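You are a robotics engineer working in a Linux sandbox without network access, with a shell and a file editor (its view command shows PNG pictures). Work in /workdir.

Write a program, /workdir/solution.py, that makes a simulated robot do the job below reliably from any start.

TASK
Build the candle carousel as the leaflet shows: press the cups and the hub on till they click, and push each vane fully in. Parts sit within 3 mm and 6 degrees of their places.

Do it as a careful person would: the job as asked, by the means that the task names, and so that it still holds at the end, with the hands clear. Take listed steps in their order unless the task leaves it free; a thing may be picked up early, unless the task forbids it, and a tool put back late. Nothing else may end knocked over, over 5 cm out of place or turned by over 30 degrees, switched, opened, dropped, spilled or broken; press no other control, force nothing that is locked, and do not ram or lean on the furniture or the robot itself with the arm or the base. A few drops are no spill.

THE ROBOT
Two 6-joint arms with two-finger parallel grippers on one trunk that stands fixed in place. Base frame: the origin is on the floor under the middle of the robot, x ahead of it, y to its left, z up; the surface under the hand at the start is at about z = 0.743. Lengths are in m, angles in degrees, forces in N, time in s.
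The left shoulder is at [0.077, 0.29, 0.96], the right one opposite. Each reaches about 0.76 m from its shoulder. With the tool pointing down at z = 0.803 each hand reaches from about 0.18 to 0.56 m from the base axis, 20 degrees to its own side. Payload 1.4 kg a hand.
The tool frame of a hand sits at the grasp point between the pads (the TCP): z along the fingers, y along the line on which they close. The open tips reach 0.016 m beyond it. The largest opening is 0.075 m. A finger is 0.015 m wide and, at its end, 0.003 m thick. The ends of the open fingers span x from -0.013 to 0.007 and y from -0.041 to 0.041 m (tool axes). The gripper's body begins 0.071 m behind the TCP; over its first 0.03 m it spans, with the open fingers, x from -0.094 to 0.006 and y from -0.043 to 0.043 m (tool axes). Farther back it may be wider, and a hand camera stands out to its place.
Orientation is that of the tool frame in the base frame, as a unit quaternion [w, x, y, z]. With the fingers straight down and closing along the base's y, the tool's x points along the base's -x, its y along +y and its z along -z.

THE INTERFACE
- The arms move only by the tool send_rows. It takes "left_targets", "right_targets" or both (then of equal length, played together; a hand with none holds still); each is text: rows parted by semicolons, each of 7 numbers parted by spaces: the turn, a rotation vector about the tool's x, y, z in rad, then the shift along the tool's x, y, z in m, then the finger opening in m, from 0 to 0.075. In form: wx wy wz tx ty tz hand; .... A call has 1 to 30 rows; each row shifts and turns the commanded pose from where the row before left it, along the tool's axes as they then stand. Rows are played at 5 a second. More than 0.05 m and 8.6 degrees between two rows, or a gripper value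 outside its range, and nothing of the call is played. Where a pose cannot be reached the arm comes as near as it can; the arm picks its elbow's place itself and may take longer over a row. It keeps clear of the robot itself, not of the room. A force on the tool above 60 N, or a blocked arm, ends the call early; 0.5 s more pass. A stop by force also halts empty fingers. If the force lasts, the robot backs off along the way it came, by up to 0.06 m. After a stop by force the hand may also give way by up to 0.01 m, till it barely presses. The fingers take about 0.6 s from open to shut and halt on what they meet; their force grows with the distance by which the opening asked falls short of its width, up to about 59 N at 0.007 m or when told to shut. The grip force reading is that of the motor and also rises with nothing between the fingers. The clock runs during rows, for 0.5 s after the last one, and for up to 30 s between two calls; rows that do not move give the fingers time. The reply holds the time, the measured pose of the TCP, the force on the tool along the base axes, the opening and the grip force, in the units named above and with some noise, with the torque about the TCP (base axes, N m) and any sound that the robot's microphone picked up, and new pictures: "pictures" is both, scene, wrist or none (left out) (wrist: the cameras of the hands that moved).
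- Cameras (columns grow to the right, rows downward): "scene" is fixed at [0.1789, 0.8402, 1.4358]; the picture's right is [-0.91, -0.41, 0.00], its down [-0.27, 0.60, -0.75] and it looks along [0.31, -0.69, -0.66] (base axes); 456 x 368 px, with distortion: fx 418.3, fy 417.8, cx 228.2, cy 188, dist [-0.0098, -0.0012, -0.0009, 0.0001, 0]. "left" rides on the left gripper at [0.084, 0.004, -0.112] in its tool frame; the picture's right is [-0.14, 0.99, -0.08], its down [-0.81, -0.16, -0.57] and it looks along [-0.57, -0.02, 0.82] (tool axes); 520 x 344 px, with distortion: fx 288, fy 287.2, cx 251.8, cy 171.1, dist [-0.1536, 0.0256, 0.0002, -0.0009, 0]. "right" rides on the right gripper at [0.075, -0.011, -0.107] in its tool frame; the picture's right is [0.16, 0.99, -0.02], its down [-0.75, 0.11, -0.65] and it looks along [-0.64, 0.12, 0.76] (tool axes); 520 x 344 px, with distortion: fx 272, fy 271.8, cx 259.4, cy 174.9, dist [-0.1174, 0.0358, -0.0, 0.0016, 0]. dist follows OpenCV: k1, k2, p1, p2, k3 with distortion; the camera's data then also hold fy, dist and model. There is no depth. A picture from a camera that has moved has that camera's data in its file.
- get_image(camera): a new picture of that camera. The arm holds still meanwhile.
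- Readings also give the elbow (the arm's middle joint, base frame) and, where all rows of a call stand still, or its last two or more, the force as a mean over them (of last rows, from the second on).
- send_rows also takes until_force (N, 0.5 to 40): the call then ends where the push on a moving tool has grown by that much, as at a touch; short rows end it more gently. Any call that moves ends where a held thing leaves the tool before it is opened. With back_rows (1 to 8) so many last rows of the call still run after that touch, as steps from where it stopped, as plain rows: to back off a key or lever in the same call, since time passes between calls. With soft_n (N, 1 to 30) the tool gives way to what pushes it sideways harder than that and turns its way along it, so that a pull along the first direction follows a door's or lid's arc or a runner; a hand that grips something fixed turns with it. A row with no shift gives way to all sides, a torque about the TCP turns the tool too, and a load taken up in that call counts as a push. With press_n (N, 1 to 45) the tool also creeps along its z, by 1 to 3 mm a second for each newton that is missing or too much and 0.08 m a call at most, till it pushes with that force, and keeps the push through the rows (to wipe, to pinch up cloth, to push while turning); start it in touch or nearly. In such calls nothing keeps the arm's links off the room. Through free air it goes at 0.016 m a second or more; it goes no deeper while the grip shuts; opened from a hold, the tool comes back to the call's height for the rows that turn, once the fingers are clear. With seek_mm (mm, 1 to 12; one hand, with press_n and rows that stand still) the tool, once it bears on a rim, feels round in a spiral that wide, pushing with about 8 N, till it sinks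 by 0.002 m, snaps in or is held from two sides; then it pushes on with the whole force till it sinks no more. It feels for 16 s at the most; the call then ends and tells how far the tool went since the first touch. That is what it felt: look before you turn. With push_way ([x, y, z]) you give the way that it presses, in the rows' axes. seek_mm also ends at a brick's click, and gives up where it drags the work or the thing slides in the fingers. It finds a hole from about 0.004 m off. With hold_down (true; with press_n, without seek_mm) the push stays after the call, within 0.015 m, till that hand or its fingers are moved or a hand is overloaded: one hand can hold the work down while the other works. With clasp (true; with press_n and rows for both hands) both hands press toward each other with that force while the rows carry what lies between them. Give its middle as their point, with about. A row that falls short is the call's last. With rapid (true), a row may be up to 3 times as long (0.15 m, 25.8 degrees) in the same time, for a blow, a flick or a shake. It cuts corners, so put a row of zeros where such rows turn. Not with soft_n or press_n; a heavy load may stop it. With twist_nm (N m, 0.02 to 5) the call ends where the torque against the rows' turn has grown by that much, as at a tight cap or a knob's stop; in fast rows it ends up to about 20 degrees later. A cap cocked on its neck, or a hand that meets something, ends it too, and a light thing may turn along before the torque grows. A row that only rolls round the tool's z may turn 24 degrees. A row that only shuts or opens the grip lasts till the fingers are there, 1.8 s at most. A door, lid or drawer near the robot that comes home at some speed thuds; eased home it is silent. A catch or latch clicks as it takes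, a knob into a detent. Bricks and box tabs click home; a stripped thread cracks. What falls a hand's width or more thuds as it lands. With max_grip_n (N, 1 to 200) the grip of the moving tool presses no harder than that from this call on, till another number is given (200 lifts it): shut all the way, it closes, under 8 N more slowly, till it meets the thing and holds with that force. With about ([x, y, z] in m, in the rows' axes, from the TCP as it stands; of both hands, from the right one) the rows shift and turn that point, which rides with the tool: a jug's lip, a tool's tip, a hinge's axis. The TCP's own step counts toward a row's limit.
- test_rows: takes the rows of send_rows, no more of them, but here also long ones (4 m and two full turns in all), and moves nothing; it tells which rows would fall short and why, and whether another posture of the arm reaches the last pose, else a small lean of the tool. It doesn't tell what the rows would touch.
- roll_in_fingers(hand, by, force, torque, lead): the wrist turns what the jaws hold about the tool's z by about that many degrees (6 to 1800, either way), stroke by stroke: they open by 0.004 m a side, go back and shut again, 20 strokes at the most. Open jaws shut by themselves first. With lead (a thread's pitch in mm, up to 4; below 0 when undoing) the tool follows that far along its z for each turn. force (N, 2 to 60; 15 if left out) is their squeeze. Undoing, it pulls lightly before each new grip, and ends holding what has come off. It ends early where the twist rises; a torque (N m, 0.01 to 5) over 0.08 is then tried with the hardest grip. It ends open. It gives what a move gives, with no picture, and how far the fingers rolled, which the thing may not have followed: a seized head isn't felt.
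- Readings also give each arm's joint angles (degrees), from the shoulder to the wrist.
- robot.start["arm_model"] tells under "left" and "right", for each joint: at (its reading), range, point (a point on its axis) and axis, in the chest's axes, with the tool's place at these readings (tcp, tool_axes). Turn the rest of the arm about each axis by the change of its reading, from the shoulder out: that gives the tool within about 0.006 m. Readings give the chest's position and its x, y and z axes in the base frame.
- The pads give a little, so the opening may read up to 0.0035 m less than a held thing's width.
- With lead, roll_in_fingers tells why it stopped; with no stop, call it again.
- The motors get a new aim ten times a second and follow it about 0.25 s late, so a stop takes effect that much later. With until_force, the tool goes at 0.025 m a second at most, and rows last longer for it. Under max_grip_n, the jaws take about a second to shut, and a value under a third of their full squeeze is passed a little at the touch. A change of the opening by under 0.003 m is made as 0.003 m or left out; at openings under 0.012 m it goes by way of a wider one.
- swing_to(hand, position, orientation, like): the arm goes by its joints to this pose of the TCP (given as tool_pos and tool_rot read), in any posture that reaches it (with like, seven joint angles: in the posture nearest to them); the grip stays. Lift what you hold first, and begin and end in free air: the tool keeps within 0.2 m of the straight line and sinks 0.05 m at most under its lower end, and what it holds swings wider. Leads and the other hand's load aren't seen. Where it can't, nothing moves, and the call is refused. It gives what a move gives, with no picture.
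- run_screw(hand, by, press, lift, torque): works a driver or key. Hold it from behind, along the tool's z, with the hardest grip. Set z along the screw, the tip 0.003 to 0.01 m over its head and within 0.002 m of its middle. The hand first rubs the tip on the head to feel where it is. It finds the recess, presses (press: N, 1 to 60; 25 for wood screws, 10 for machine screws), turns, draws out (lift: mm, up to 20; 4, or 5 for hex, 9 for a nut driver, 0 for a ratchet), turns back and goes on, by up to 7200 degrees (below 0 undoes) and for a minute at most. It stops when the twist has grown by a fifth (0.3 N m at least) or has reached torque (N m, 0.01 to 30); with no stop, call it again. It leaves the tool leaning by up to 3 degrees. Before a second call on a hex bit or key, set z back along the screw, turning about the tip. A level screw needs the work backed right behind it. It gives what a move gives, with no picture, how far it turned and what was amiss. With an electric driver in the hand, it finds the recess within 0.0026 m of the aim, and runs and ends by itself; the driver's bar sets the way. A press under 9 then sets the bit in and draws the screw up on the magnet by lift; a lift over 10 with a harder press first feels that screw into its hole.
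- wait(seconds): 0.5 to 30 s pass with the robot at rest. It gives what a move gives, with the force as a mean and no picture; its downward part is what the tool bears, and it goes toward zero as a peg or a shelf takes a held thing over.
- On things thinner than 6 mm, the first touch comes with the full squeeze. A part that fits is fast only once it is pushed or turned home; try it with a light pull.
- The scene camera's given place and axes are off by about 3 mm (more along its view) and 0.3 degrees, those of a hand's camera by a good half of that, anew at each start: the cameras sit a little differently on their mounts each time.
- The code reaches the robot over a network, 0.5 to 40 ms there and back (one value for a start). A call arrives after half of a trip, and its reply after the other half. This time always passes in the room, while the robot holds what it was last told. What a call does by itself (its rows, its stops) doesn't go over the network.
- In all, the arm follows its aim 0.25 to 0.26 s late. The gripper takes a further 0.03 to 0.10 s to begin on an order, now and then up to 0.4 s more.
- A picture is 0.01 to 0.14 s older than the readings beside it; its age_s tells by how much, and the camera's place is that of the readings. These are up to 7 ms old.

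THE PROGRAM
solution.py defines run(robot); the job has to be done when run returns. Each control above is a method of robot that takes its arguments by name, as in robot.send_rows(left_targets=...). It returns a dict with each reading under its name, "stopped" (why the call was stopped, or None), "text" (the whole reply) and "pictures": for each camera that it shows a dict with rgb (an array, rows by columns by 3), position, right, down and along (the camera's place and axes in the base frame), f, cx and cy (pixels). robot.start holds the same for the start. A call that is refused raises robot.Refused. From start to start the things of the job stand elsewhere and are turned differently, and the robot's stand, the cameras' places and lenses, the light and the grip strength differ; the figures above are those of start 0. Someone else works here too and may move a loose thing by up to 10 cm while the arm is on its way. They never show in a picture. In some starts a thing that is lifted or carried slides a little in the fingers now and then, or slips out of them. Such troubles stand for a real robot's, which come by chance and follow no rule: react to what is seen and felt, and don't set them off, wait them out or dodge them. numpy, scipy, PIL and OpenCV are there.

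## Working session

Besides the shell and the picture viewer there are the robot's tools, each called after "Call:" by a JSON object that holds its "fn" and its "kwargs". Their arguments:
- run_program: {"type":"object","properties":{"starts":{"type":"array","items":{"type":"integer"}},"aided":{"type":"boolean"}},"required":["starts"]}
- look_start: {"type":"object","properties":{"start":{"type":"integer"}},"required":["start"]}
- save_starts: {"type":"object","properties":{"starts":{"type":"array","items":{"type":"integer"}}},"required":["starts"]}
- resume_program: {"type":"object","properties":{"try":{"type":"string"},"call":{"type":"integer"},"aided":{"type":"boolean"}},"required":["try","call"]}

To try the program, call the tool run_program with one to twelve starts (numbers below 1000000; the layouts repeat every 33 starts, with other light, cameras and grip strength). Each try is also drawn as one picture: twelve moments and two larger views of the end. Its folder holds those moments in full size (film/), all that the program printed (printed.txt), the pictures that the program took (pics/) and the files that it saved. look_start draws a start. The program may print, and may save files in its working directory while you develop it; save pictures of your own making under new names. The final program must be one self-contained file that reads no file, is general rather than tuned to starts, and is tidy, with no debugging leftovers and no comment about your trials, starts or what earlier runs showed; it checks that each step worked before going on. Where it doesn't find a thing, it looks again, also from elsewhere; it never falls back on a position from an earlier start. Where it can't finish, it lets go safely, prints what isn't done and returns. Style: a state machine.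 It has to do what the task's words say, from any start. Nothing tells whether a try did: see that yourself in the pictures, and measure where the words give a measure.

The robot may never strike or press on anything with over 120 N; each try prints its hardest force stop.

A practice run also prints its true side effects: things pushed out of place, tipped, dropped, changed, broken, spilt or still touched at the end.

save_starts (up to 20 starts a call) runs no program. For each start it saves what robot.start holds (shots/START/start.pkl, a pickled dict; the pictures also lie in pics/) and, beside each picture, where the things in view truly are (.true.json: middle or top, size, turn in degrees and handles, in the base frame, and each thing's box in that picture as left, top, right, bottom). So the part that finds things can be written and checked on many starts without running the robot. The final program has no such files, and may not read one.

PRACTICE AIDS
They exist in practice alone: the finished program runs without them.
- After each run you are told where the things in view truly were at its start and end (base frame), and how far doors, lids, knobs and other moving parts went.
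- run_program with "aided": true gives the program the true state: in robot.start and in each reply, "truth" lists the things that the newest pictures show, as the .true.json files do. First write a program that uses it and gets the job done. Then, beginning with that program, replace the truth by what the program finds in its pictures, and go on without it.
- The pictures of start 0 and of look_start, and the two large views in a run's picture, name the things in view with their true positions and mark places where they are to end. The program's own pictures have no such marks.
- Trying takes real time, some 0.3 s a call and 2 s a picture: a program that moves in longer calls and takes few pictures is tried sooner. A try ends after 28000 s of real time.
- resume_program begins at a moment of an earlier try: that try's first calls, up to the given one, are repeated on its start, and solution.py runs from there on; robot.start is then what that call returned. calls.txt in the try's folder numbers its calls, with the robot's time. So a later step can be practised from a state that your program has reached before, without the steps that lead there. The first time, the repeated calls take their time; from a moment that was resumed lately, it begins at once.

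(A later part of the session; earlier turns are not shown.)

```bash
cd /workdir && ls && wc -l src/*.py && cat dev/hook.py
```

```text
dev
dev.txt
pics
runs
shots
solution.py
src
start0
tmp
views.pkl
   240 src/a_kin.py
   167 src/b_view.py
   314 src/c_parts.py
   216 src/d_arm.py
   129 src/e_plan.py
   199 src/f_find.py
   262 src/g_bench.py
   405 src/h_jobs.py
   492 src/i_task.py
  2424 total


import pickle, time, sys, traceback
np.set_printoptions(precision=1, suppress=True, linewidth=200)
OUT = open('dev.txt', 'w'); VF = open('views.pkl', 'wb'); NOW = dict(t=0, calls=0, views=0)
def say(*a): _print(*a, file=OUT, flush=True)
_print = print
def print(*a): _print(*a); say('##', *a)
def snapshot(B): return [(p.kind, p.pose, p.scale, p.seat and (B.parts.index(p.seat.base), p.seat.base.seats.index(p.seat))) for p in B.parts]
def vanes(T):
    T = T.get('things') if isinstance(T, dict) else T
    if not T: return
    at = lambda t: np.array(t['centre']) * 1000
    c = [at(t) for t in T if 'hub' in t['name']] or [at(t) for t in T if 'spindle' in t['name']]; V = [at(t) - c[0] for t in T if c and 'vane' in t['name'] and at(t)[2] > 900 and length((at(t) - c[0])[:2]) < 85]
    if len(V) >= 4:
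        for _ in range(3):
            V = np.array(V); h = np.arctan2(V[:, 1], V[:, 0]); r = length(V[:, :2]); e = wrap(h - h[0], 60 * DEG)
            V = V - [*np.linalg.lstsq(np.c_[-np.sin(h), np.cos(h), r], e * r, rcond=None)[0][:2], 0]
        V = list(V)
    if V: say('      true vanes t%.0f' % NOW['t'], 'hub' * any('hub' in t['name'] for t in T), *['%.0f:%.1f' % (heading(v) / DEG, length(v[:2]) - 65.6 * NOW['B'].bench.scale) for v in sorted(V, key=heading)])
def look(self):
    self.stay(1); r = self.robot.get_image(camera=self.side); v = View(r['pictures'][self.side], self); v.truth = r.get('truth'); v.number = NOW['views']; NOW['views'] += 1; NOW['calls'] += 1
    d = {k: x for k, x in v.__dict__.items() if k not in ('colour', 'free', 'calibration', 'rgb')}; d['side'] = self.side; d['parts'] = snapshot(NOW['B'].bench)
    d['other'] = (self.other.tool, self.other.width); pickle.dump(d, VF); VF.flush(); return v
Arm.look = look
_call = Arm._call
def call(self, name, **a):
    r = _call(self, name, **a); NOW['t'] = r['time_s']; NOW['calls'] += 1
    odd = {k: v for k, v in r.items() if k not in self.robot.start and 'mean' not in k and 'allow' not in k and k not in ('truth', 'stops so far')}
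    if odd: say('   !!', r['time_s'], odd)
    return r
Arm._call = call
_fit = fit
def fit(doubts, views, *a, **k):
    who = sys._getframe(1).f_code.co_name; before = [p.pose for p in doubts]; s = _fit(doubts, views, *a, **k)
    if who in ('confirm', 'measure', 'sight', 'check_hold', 'roll_call') or (who == 'likeness' and s[0] < 0.36 and sys._getframe(3).f_code.co_name in ('confirm', 'look')) or (who == 'find_standing' and NOW['views'] > 28):
        say('      fit', who, [v.number for v in views], *['%s %.2f %s %s' % (p.kind, x, (p.pose - b)[:3, 3] * 1000, rotvec_of(p.pose @ inverse(b)) / DEG) for p, b, x in zip(doubts, before, s)])
    return s
_push = Arm.push
def push(self, at, forces, rocking=0.0):
    _push(self, at, forces, rocking); say('      push %.0f %.1f left %.1f' % (max(forces), rocking, NOW['B'].way_left() * 1000), self.force)
Arm.push = push
_follow_turn = follow_turn
def follow_turn(part, views, others):
    b = part.pose; _follow_turn(part, views, others)
    if part.seats: say('      turn', part.kind, '%.1f' % (rotvec_of(part.pose @ inverse(b))[2] / DEG))
def wrap_state(name):
    f = getattr(Builder, name)
    def g(self):
        NOW['B'] = self; B = self.bench
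        if name == 'choose':
            pickle.dump(dict(parts=snapshot(B), cals={a.side: a.calibration.values for a in B.arms}, site=self.planner.site, **{k: getattr(B, k) for k in ('clutter', 'table', 'scale', 'borders', 'rails')}), open('state_%d.pkl' % NOW['calls'], 'wb'))
        n = f(self); x = ''
        if name == 'choose' and n == self.prod: x = 'PRODS ' + ' '.join('+'.join('%s%.0f' % (p.arm.side[0], heading(p.vane.seat.outward) / DEG) for p in t) for t in self.job.goal)
        elif name == 'choose' and n == self.approach:
            j = self.job; T = j.part.pose @ j.grip.tool; G = j.goal.pose if j.manner == 'carry' else T if j.manner == 'prod' else j.goal[1] if j.manner == 'rake' else j.goal
            x = 'JOB %s %s %s %s -> %s%s pitch %.0f cost %.1f' % (j.manner, j.arm.side, j.part.kind, j.part.place * 1000, G[:3, 3] * 1000, ' turn %.0f' % (rotvec_of(G @ inverse(j.part.pose))[2] / DEG) if j.manner in ('slide', 'twirl') else '', np.arccos(np.clip(-T[2, 2], -1, 1)) / DEG, j.grip.cost)
        elif name == 'grasp': x = 'width %.1f of %.1f' % (self.arm.width * 1000, self.job.grip.width * 1000)
        elif name == 'approach': x = 'miss %s' % ((inverse(self.part.pose @ self.job.grip.tool) @ self.arm.tool)[:3, 3] * 1000)
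        elif name == 'audit': x = str(np.array([p.seat.way_left(p) for p in B.all('vane') if p.seat]) * 1000) + str(np.array([heading(p.seat.outward) for p in B.all('vane') if p.seat]) / DEG)
        elif name in ('search', 'survey'): x = 'parts %d' % len(B.parts)
        elif name == 'carry': D = self.arm.hold @ self.job.grip.tool; x = 'hold %s %s' % ((carry(D, PINCH) - PINCH) * 1000, rotvec_of(D) / DEG)
        elif name in ('sight', 'align', 'insert', 'press', 'slide_in', 'lower'): x = rel(self)
        say(('' if name == 'choose' else '  ') + name, 't%.0f c%d' % (NOW['t'], NOW['calls']), x); return n
    g.__name__ = name; setattr(Builder, name, g)
def rel(b):
    S = b.seat.pose @ b.spin; D = inverse(S) @ b.part.pose; R = np.eye(3) if b.part.kind == 'vane' else S[:3, :3]
    return 'rel %s %s' % (R @ D[:3, 3] * 1000, R @ rotvec_of(D) / DEG)
_measure = Builder.measure
def measure(self, *a): s = _measure(self, *a); say('    seen', rel(self)); return s
Builder.measure = measure
_sway, _rub = Builder.sway, Builder.rub
def sway(self): r = rel(self); s = _sway(self); say('    sway %.1f' % (s * 1000), r); return s
def rub(self): r = rel(self); _rub(self); say('    rub', r, rel(self))
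Builder.sway, Builder.rub = sway, rub
_audit = Builder.audit
def audit(self):
    if 'truth' in self.bench.arms[0].robot.start: say('   scene'); vanes(self.bench.arms[0].robot.get_image(camera='scene').get('truth')); NOW['calls'] += 1
    return _audit(self)
Builder.audit = audit
for name in 'survey search choose approach grasp slide lift carry set_down sight align insert press slide_in lower roll_call twirl back_out release review inspect recover finish audit rake prod regrip'.split():
    if hasattr(Builder, name): wrap_state(name)
def resume(robot, path):
    S = pickle.load(open('/workdir/runs/' + path, 'rb')); robot.start['pictures'] = {s: robot.get_image(camera=s)['pictures'][s] for s in SIDES}; b = NOW['B'] = Builder(robot); B = b.bench
    for A in B.arms: A.calibration.adopt(S['cals'][A.side]); A.opening = min(A.width, WIDE_OPEN)
    B.parts = [Part(*p[:3]) for p in S['parts']]; b.planner.site = S['site']; b.tours = 1; B.foot = B.all('foot')[0]; B.unseen_height = 0.0
    for p, q in zip(B.parts, S['parts']):
        if q[3]: p.seat = B.parts[q[3][0]].seats[q[3][1]]; p.seat.part = p
    for k in ('clutter', 'table', 'scale', 'borders', 'rails'): setattr(B, k, S[k])
    survey = b.survey
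    def first(): b.survey = survey; return b.choose
    b.survey = first; return b
```

```bash
cd /workdir && cat src/i_task.py
```

```text
# ---------------------------------------------------------------------------
# The state machine. Each state is a method that returns the next state.
# ---------------------------------------------------------------------------

PATIENCE = 10
MOST_JOBS = 110
MOST_TOURS = 4
MOST_PRODS = 8
LIGHT_PUSH = 1.5


class Builder:
    def __init__(self, robot):
        self.bench = Bench(robot)
        self.planner = Planner(self.bench)
        self.job, self.arm, self.part = None, None, None
        self.seat, self.spin, self.watched, self.caught = None, None, [], False
        self.setbacks, self.jobs, self.misses, self.tours, self.prods = 0, 0, 0, 0, 0
        self.slack, self.proud = [], []

    def run(self):
        state = self.survey
        while state:
            try:
                state = state()
            except Setback as setback:
                print(f"Setback in '{state.__name__}': {setback}")
                self.setbacks += 1
                state = None if state == self.finish else self.recover if self.setbacks < PATIENCE + 3 else self.finish
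        undone = [f"{count} x {kind} not fitted" for kind, count in self.bench.undone().items()]
        undone += [f"a {part.kind} is not fully home" for part in self.proud]
        print(f"Not done: {', '.join(undone)}." if undone else "The carousel is built.")

    def go_on(self):
        return self.carry if self.arm and self.arm.held else self.choose

    # Looking and choosing

    def survey(self):
        bench = self.bench
        self.tours += 1
        if self.tours > MOST_TOURS:
            self.setbacks, bench.unseen_height = max(self.setbacks, PATIENCE), 0.0
            return self.go_on()
        overview = Overview(bench.tour(8 * DEG * (self.tours > 1)))
        if bench.foot:
            bench.find_foot(overview)
        else:
            bench.get_bearings(overview)
        if not bench.foot or bench.foot in bench.astray():
            return self.survey
        for kind, fitting in FITTINGS.items():
            while len(bench.all(kind)) < fitting.count and bench.trace(kind, overview):
                pass
        bench.unseen_height = 0.0
        return self.go_on()

    def search(self):
        """Find a part that is not where it was, with the hands kept above it wherever it may be."""
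        bench, part, views = self.bench, self.bench.astray()[0], []
        place = np.array([*part.middle()[:2], bench.table])
        bench.unseen_height = np.ptp(np.concatenate([member.skin() for member in part.family()])[:, 2])
        if part is bench.foot:
            self.planner.site = None
        else:
            bench.parts.remove(part)
        for arm in bench.arms:
            bench.rise(arm, max(bench.table + bench.unseen_height + 0.05 - arm.tool[2, 3], 0))
        for arm in bench.nearest_arms(place):
            views += bench.look_around(arm, place, 0.3, (60, 60, 60))
            overview = Overview(views, place[:2] - 0.25, place[:2] + 0.25)
            bench.miss(part)
            if bench.find_foot(overview) if part is bench.foot else bench.trace(part.kind, overview):
                bench.unseen_height = 0.0
                return self.search if bench.astray() else self.go_on()
        return self.survey

    def choose(self):
        bench = self.bench
        kind = bench.next_kind()
        self.jobs += 1
        if self.jobs > MOST_JOBS or self.setbacks >= PATIENCE:
            return self.finish
        if bench.astray():
            return self.search
        if not kind and not self.slack:
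            return self.audit
        self.planner.whim, bench.daring = min(0.3 * self.setbacks, 1.0), 0.0
        self.job = self.planner.prod(self.slack) if self.slack else None
        if not self.job and not bench.loose(kind):
            return self.survey if kind else self.finish
        self.job = self.job or bench.dare(self.planner.next_job, kind)
        if not self.job:
            bench.miss(bench.loose(kind)[0])
            raise Setback(f"no way to fit a {kind}")
        self.arm, self.part = self.job.arm, self.job.part
        self.seat, self.misses, self.watched = self.job.goal if self.job.manner == "carry" else None, 0, []
        return self.prod if self.job.manner == "prod" else self.approach

    # Taking and moving a part

    def approach(self):
        bench, arm, part, grip = self.bench, self.arm, self.part, self.job.grip
        bench.rest(arm.other)
        arm.spread()
        views = bench.look_at(arm, (part.pose @ grip.tool)[:3, 3], distance=0.22) if not part.seat else []
        bench.confirm(part, views, 4)
        arm.opening = grip.opening
        bench.move(arm, part.pose @ grip.tool @ BACK)
        views.append(bench.look(arm))
        bench.confirm(part, views, 3)
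        arm.glide(part.pose @ grip.tool @ between(np.eye(4), BACK, 0.4))
        views.append(arm.look())
        bench.confirm(part, views, 2)
        arm.settle(part.pose @ grip.tool)
        return {"rake": self.rake, "twirl": self.twirl}.get(self.job.manner, self.grasp)

    def grasp(self):
        arm, part = self.arm, self.part
        if self.job.grip.sink:
            arm.glide(nudged(part.pose @ self.job.grip.tool, -self.job.grip.sink * EZ), 2 * MM)
        arm.shut(self.job.grip.squeeze)
        self.take()
        return self.lift if self.job.manner == "carry" else self.slide

    def take(self):
        """Make sure that the fingers have closed on the part."""
        arm, part = self.arm, self.part
        if not -5.5 * MM < arm.width - self.job.grip.width < 4 * MM or self.empty():
            self.bench.miss(part)
            raise Setback(f"the fingers closed to {arm.width / MM:.0f} mm, which does not suit the {part.kind}")
        arm.held, arm.hold = part, inverse(arm.tool) @ part.pose

    def empty(self):
        return self.arm.width < 0.3 * self.job.grip.width

    def slide(self):
        arm = self.arm
        arm.follow(arm.calibration.posture(line(self.part.pose, self.job.goal, 6 * MM) @ inverse(arm.hold))[0])
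        arm.settle(self.job.goal @ inverse(arm.hold), 2 * MM, 3)
        return self.release

    def twirl(self):
        """Turn the spindle by a light and brief grip, since fitted vanes creep outward while it is touched."""
        arm = self.arm
        arm.shut(LIGHT_SQUEEZE, 1)
        self.take()
        arm.follow(arm.calibration.posture(line(self.part.pose, self.job.goal, 20 * MM)[1:] @ inverse(arm.hold))[0])
        return self.release

    def rake(self):
        """Draw a vane nearer by its far edge, pressing down so that the slanting fingers do not ride up over it."""
        arm, (stroke, end) = self.arm, self.job.goal
        path = line(arm.tool, nudged(arm.tool, stroke + (HOOK_ROOM + 8 * MM) * unit(stroke)), 5 * MM)[1:]
        arm.follow(arm.calibration.posture(path)[0], LIGHT_PUSH * np.tan(tilt_of(arm.tool)) * EZ)
        self.part.pose = end
        return self.release

    def prod(self):
        """Push vanes home. Any touch shakes the others outward while it lasts, so the touches are few and brief."""
        self.prods += 1
        for prods in self.job.goal:
            self.bench.rest(prods[0].arm.other)
            leads = []
            for arm, vane, start, stroke in prods:
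                arm.opening = 0.0
                self.bench.move(arm, start @ BACK)
                arm.settle(start, 2 * MM)
                leads.append(arm.leads(arm.calibration.posture(pose([stroke, stroke, stroke + 15 * MM * vane.seat.outward]) @ start)[0]))
            prods[0].arm.drive(*leads)
            for arm, vane, _, _ in prods:
                vane.pose = vane.seat.pose
                self.slack.remove(vane)
                self.withdraw(arm)
        return self.choose if self.slack else self.audit

    def lift(self):
        self.arm.glide(nudged(self.arm.tool, 20 * MM * EZ), 6 * MM)
        self.bench.rise(self.arm, 0.07)
        return self.carry

    def check_hold(self, views):
        """See how the part sits in the fingers; it may have slid or turned between the pads."""
        arm, part = self.arm, self.part
        if self.empty():
            raise Setback(f"the {part.kind} has left the fingers")
        trials = []
        for shift, doubt in ((0, 2), (0, 6), (-18, 6), (-36, 6)):
            trial = Part(part.kind, nudged(part.pose, shift * MM * EZ), part.scale)
            ways = freedoms((doubt, 1.5, doubt), np.multiply((1.5, doubt, 1.5), self.job.grip.swivels), axes=arm.tool[:3, :3])
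            trials.append((0.04 * len(trials) - fit({trial: ways}, views, self.bench.besides(part))[0], trial))
        part.pose = cheapest(trials).pose
        arm.hold = inverse(arm.tool) @ part.pose

    def carry(self):
        bench, arm, part = self.bench, self.arm, self.part
        self.check_hold([bench.look(arm)])
        bench.rest(arm.other)
        space, grips = bench.space(arm), [self.job.grip._replace(tool=inverse(arm.hold), cost=0)]
        cost, _, self.spin = seating(space, self.seat, grips)
        if cost >= NEVER or self.misses > 3 or self.setbacks >= PATIENCE:
            self.seat, self.spin = self.planner.way_down(space, grips)
            self.setbacks += 1
        else:
            bench.check()
        bench.move(arm, self.over_seat(self.seat.depth + HOVER))
        return self.sight if self.seat.base else self.set_down

    def set_down(self):
        self.check_hold([self.arm.look()])
        self.arm.settle(self.over_seat(10 * MM), 2 * MM)
        self.arm.glide(self.over_seat(-3 * MM), 2 * MM)
        return self.release

    # Fitting it

    def over_seat(self, out):
        """The tool's pose with the part this far out of its seat."""
        return nudged(self.seat.pose @ self.spin, out * self.seat.outward) @ inverse(self.arm.hold)

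    def way_left(self):
        """How far the part is out of its seat. Under a push the arm gives more than its motors tell."""
        return self.seat.way_left(self.part) + GIVE * self.arm.pushing

    def sight(self):
        bench, arm, base = self.bench, self.arm, self.seat.base
        views = [bench.look(arm)]
        bench.check()
        self.caught, arm.claims = False, [arm.calibration.posture(self.over_seat(0))[0]]
        try:
            watching = bench.look_at(arm.other, self.seat.entrance, views + self.watched[-1:], 0.17, 25 * DEG, [self.seat.outward])
        finally:
            arm.claims = []
        self.watched += watching
        views += watching
        self.check_hold(views)
        if base.kind == "hub" or self.part.kind == "fir":
            follow_turn(base, views, bench.besides(base))
        if fit({base: freedoms((3, 3, 2), (0, 0, 2))}, views, bench.besides(base), 1.5 * MM)[0] < 0.3:
            bench.miss(base)
        bench.check()
        return self.align

    def measure(self, base_doubt, doubt):
        """Fit the part and its base to the pictures of both hands. Tells how well the part shows."""
        arm, part, base = self.arm, self.part, self.seat.base
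        views = [arm.look()] + ([arm.other.look()] if self.watched else [])
        ways = {base: freedoms((base_doubt, base_doubt, 1), (0, 0, 0.3 if base.kind == "foot" else base_doubt)),
                part: freedoms([doubt] * 3, [doubt * self.job.grip.swivels] * 3)}
        scores = fit(ways, views, self.bench.parts + self.bench.arms, 1.5 * MM)
        arm.hold = inverse(arm.tool) @ part.pose if arm.held else arm.hold
        return scores[1]

    def align(self):
        for clearance in (12, 5, 4, 4):
            self.arm.settle(self.over_seat(self.seat.depth + clearance * MM), (0.6 + 0.1 * clearance) * MM, 3)
            expected = self.part.place - self.seat.mouth
            if self.measure(1.5, 1.5) < 0.25:
                raise Setback(f"the {self.part.kind} does not show over its seat")
            if clearance < 10 and length(self.part.place - self.seat.mouth - expected) < 1.2 * MM:
                break
        self.arm.settle(self.over_seat(self.seat.depth + 3 * MM), 0.6 * MM)
        self.arm.sounds = ""
        return self.insert

    def sway(self):
        """How far the part follows when it is drawn from side to side under a light push."""
        aside, places = ring(self.arm.bearing(self.part.place) + 90 * DEG), []
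        for shifts in ((3, 6, 8), (5, 2, -1, -4, -6, -8), (0, 0)):
            self.arm.rub(self.over_seat(self.seat.depth), -LIGHT_PUSH * EZ, np.outer(shifts, aside * MM))
            places.append(self.part.place @ aside)
        return places[0] - places[1]

    def rub(self):
        shifts = strokes(5 * MM, 20, 0) if self.part.kind == "vane" else strokes(8.5 * MM, 50, 0.15)
        self.arm.rub(self.over_seat(self.way_left()), -LIGHT_PUSH * self.seat.outward, shifts @ self.seat.axes)

    def has_caught(self):
        """A cup hardly sinks before it clicks, but its stud keeps it from swaying. The hub gives way to a vane that has not gone in."""
        if self.part.kind == "cup":
            return self.sway() < 9 * MM
        if self.part.kind == "vane":
            self.measure(3, 0.5)
        return self.way_left() < self.seat.depth - 4 * MM

    def insert(self):
        """Bring the part into the mouth of its seat, rubbing it about if it comes to stand on the rim."""
        for rubbing in (False, True):
            if rubbing:
                self.rub()
            self.arm.glide(self.over_seat(max(self.seat.depth - (8 + 3 * rubbing) * MM, -2 * MM * rubbing)), 1.5 * MM)
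            self.caught = self.has_caught()
            if self.caught:
                return self.slide_in if self.part.kind == "vane" else self.lower
        return self.back_out

    def slide_in(self):
        self.arm.glide(self.over_seat(-3 * MM), 2 * MM)
        self.measure(3, 0.5)
        if self.way_left() > 5 * MM:
            self.rub()
            self.measure(3, 0.5)
        if self.way_left() > 10 * MM:
            return self.back_out
        self.arm.glide(self.over_seat(self.way_left() + MM), 1.5 * MM)
        return self.release

    def lower(self):
        arm, part = self.arm, self.part
        part.pose = nudged(part.pose, (self.seat.mouth - part.place) * (1, 1, 0))
        arm.hold = inverse(arm.tool) @ part.pose
        out = self.way_left()
        while out > 0 and self.way_left() < out + 3 * MM:
            out = max(out - 6 * MM, 0)
            arm.glide(self.over_seat(out), 2 * MM)
        return self.press

    def is_home(self):
        if FITTINGS[self.part.kind].clicks:
            return "snap" in self.arm.sounds or "click" in self.arm.sounds
        return self.way_left() < 3.4 * MM

    def work_in(self, force):
        """Push on the part, and rock it if that is not enough. Tells how far it went."""
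        arm, before = self.arm, self.way_left()
        steady = min(force, arm.lasting_push(arm.posture))
        surge = np.interp(range(10), (3, 5, 6, 8), (steady, force, force, steady))
        for forces, rocking in (([steady] * 3, 0), (surge, np.clip(0.025 * force, 0.15, 0.3 + 0.2 * min(self.misses, 2))), ([steady] * 2, 0)):
            arm.push(self.over_seat(max(self.way_left(), 0)), forces, rocking)
            if self.is_home() and not rocking:
                break
        return before - self.way_left()

    def press(self):
        if FITTINGS[self.part.kind].clicks:
            self.watched = []
            self.bench.rest(self.arm.other)
        for force in (5, 12, 20, 28, 35, 42, 48, 54) if FITTINGS[self.part.kind].clicks else (4, 7, 12, 18):
            while self.work_in(force) > 4 * MM and not self.is_home():
                pass
            if self.is_home():
                self.arm.ease()
                return self.release
        self.arm.ease()
        return self.back_out

    def base_clings(self, rise):
        """Whether a light base has come along with the part that was raised off it."""
        base = self.seat.base
        trial, views = Part(base.kind, base.pose, base.scale), [self.arm.look()]
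        for doubt in (0.4 * rise / MM, 1.5):
            share = fit({trial: freedoms((3, 3, doubt), (doubt / 3, doubt / 3, 1))}, views, self.bench.besides(base))[0]
        return share > 0.4 and (trial.seats[base.seats.index(self.seat)].mouth - self.seat.mouth)[2] > rise / 2

    def back_out(self):
        """Draw the part out for a new try, unless it sits on its pin and only has to be pressed again."""
        arm, seat, clicks = self.arm, self.seat, FITTINGS[self.seat.kind].clicks
        print(f"The {self.part.kind} did not go home; trying again.")
        self.misses += 1
        if clicks and self.caught and (self.is_home() or self.misses % 3 and self.has_caught()):
            return self.press
        if clicks and self.way_left() < seat.depth + 3 * MM:
            self.measure(5, 0.5)
            start = arm.tool
            arm.glide(nudged(start, (seat.depth + 7 * MM) * EZ), 1.5 * MM)
            self.caught = self.base_clings(arm.tool[2, 3] - start[2, 3])
            if self.caught:
                arm.glide(start, 1.5 * MM)
                return self.lower if self.misses < PATIENCE else self.finish
        self.caught = False
        arm.glide(nudged(arm.tool, (seat.depth + HOVER - self.way_left()) * seat.outward), 2 * MM)
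        return self.sight if self.misses < 4 else self.carry

    def release(self):
        self.let_go(self.arm)
        if self.seat and self.seat.base:
            return self.inspect
        return self.audit if self.part.kind == "hub" and self.part.riders() else self.review

    def let_go(self, arm):
        arm.held = None
        if arm.opening == 0 and arm.width > 2 * MM:
            arm.fingers(arm.width + min(self.job.grip.room + MM, 14 * MM))
        self.withdraw(arm)

    def withdraw(self, arm):
        for share in (1, 0.6, 0.3):
            away = arm.tool @ between(np.eye(4), BACK, share)
            if arm.reaches(away, 0):
                arm.glide(away, 6 * MM)
                return

    # Checking

    def review(self):
        """See where a part has come to stand that was set down, slid or turned."""
        bench, arm, part = self.bench, self.arm, self.part
        if self.seat:
            part.pose, part.shifts = self.seat.pose @ self.spin, part.shifts + 1
        views = [arm.look()]
        arm.spread()
        views += bench.look_at(arm, part.middle(), views, 0.22, 35 * DEG)
        follow_turn(part, views, bench.parts)
        bench.confirm(part, views, 4)
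        return self.choose

    def inspect(self):
        """See whether the part has stayed in its seat with the fingers off it."""
        bench, part, seat = self.bench, self.part, self.seat
        if part.kind != "vane":
            part.pose = seat.pose @ self.spin
        if self.measure(2.5, 2.5) < 0.3 and not FITTINGS[part.kind].clicks:
            bench.confirm(part, bench.look_around(self.arm, part.middle(), 0.2, (50, 35)), 3)
        elif self.way_left() > 4 * MM and part.kind in ("candle", "spindle", "fir"):
            if self.misses < 4:
                return self.regrip
            self.proud.append(part)
        part.seat, seat.part, part.pose = seat, part, seat.pose @ self.spin
        self.setbacks, self.tours, self.prods = 0, 1, 0
        print(f"A {part.kind} is fitted.")
        return self.audit if part.kind == "vane" else self.roll_call if bench.next_kind() == "hub" else self.choose

    def regrip(self):
        arm = self.arm
        arm.settle(self.part.pose @ inverse(arm.hold))
        arm.shut(self.job.grip.squeeze)
        arm.held = self.part
        return self.back_out

    def audit(self):
        """Look the fan over. Vanes that are close to falling out are pushed back at once, and at the end all are pushed home."""
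        bench, hub = self.bench, self.bench.all("hub")[0]
        bench.measure_fan(hub)
        vanes, touches_ahead = hub.riders(), 1 if bench.undone() else 2
        self.proud = [part for part in self.proud if part.kind != "vane"] + [vane for vane in vanes if creep_of(vane) > 3 * MM]
        self.slack = [vane for vane in vanes if creep_of(vane) > max(10 * MM - touches_ahead * bench.looseness(vane), 5 * MM)]
        if self.prods >= (3 if bench.undone() else MOST_PRODS):
            self.slack = []
        elif not bench.undone() and not self.slack and max(map(creep_of, vanes)) > (2.1 + 0.12 * self.prods) * MM:
            self.slack = vanes
        bench.check()
        return self.choose if bench.undone() or self.slack else self.roll_call

    def roll_call(self):
        """Make sure that the candles and firs still stand in their seats, before the fan is built over them and after."""
        bench, foot = self.bench, self.bench.foot
        views = [view for arm in bench.arms for view in bench.look_around(arm, foot.place + 0.06 * EZ, 0.3, (35, 35))]
        hubs = [(hub, hub.pose) for hub in bench.all("hub")]
        fit({foot: freedoms((8, 8, 1), (0, 0, 4))}, views, bench.besides(foot))
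        follow_turn(bench.all("spindle")[0], views, bench.parts)
        for hub, at in hubs:
            hub.pose = at
        for part in bench.all("candle") + bench.all("fir"):
            trial, showing = Part(part.kind, part.pose, part.scale), bench.showing(part, views)
            if showing and fit({trial: freedoms((3, 3, 1), (1, 1, 1))}, showing, bench.besides(part))[0] < 0.3:
                bench.unseat(part)
        bench.check()
        return self.choose if bench.undone() else self.finish

    # Setbacks and the end

    def recover(self):
        bench, arm = self.bench, self.arm
        for each in bench.arms:
            each.relax()
        if arm and arm.held and self.empty():
            bench.miss(arm.held)
            arm.held = None
        if arm and arm.held and self.seat:
            if self.seat.base and length(self.part.place - self.seat.mouth) < self.seat.depth + 15 * MM:
                return self.back_out
            self.misses += 1
            bench.rise(arm, HOVER)
        elif arm:
            self.arm = None
            self.let_go(arm)
        return self.survey if not bench.foot else self.search if bench.astray() else self.go_on()

    def finish(self):
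        for arm in self.bench.arms:
            if arm.held:
                arm.relax()
                self.bench.rise(arm, min(self.bench.table + 7 * MM - arm.held.skin()[:, 2].min(), 0))
                self.let_go(arm)
        for arm in self.bench.arms:
            self.bench.rest(arm)


def run(robot):
    Builder(robot).run()
```

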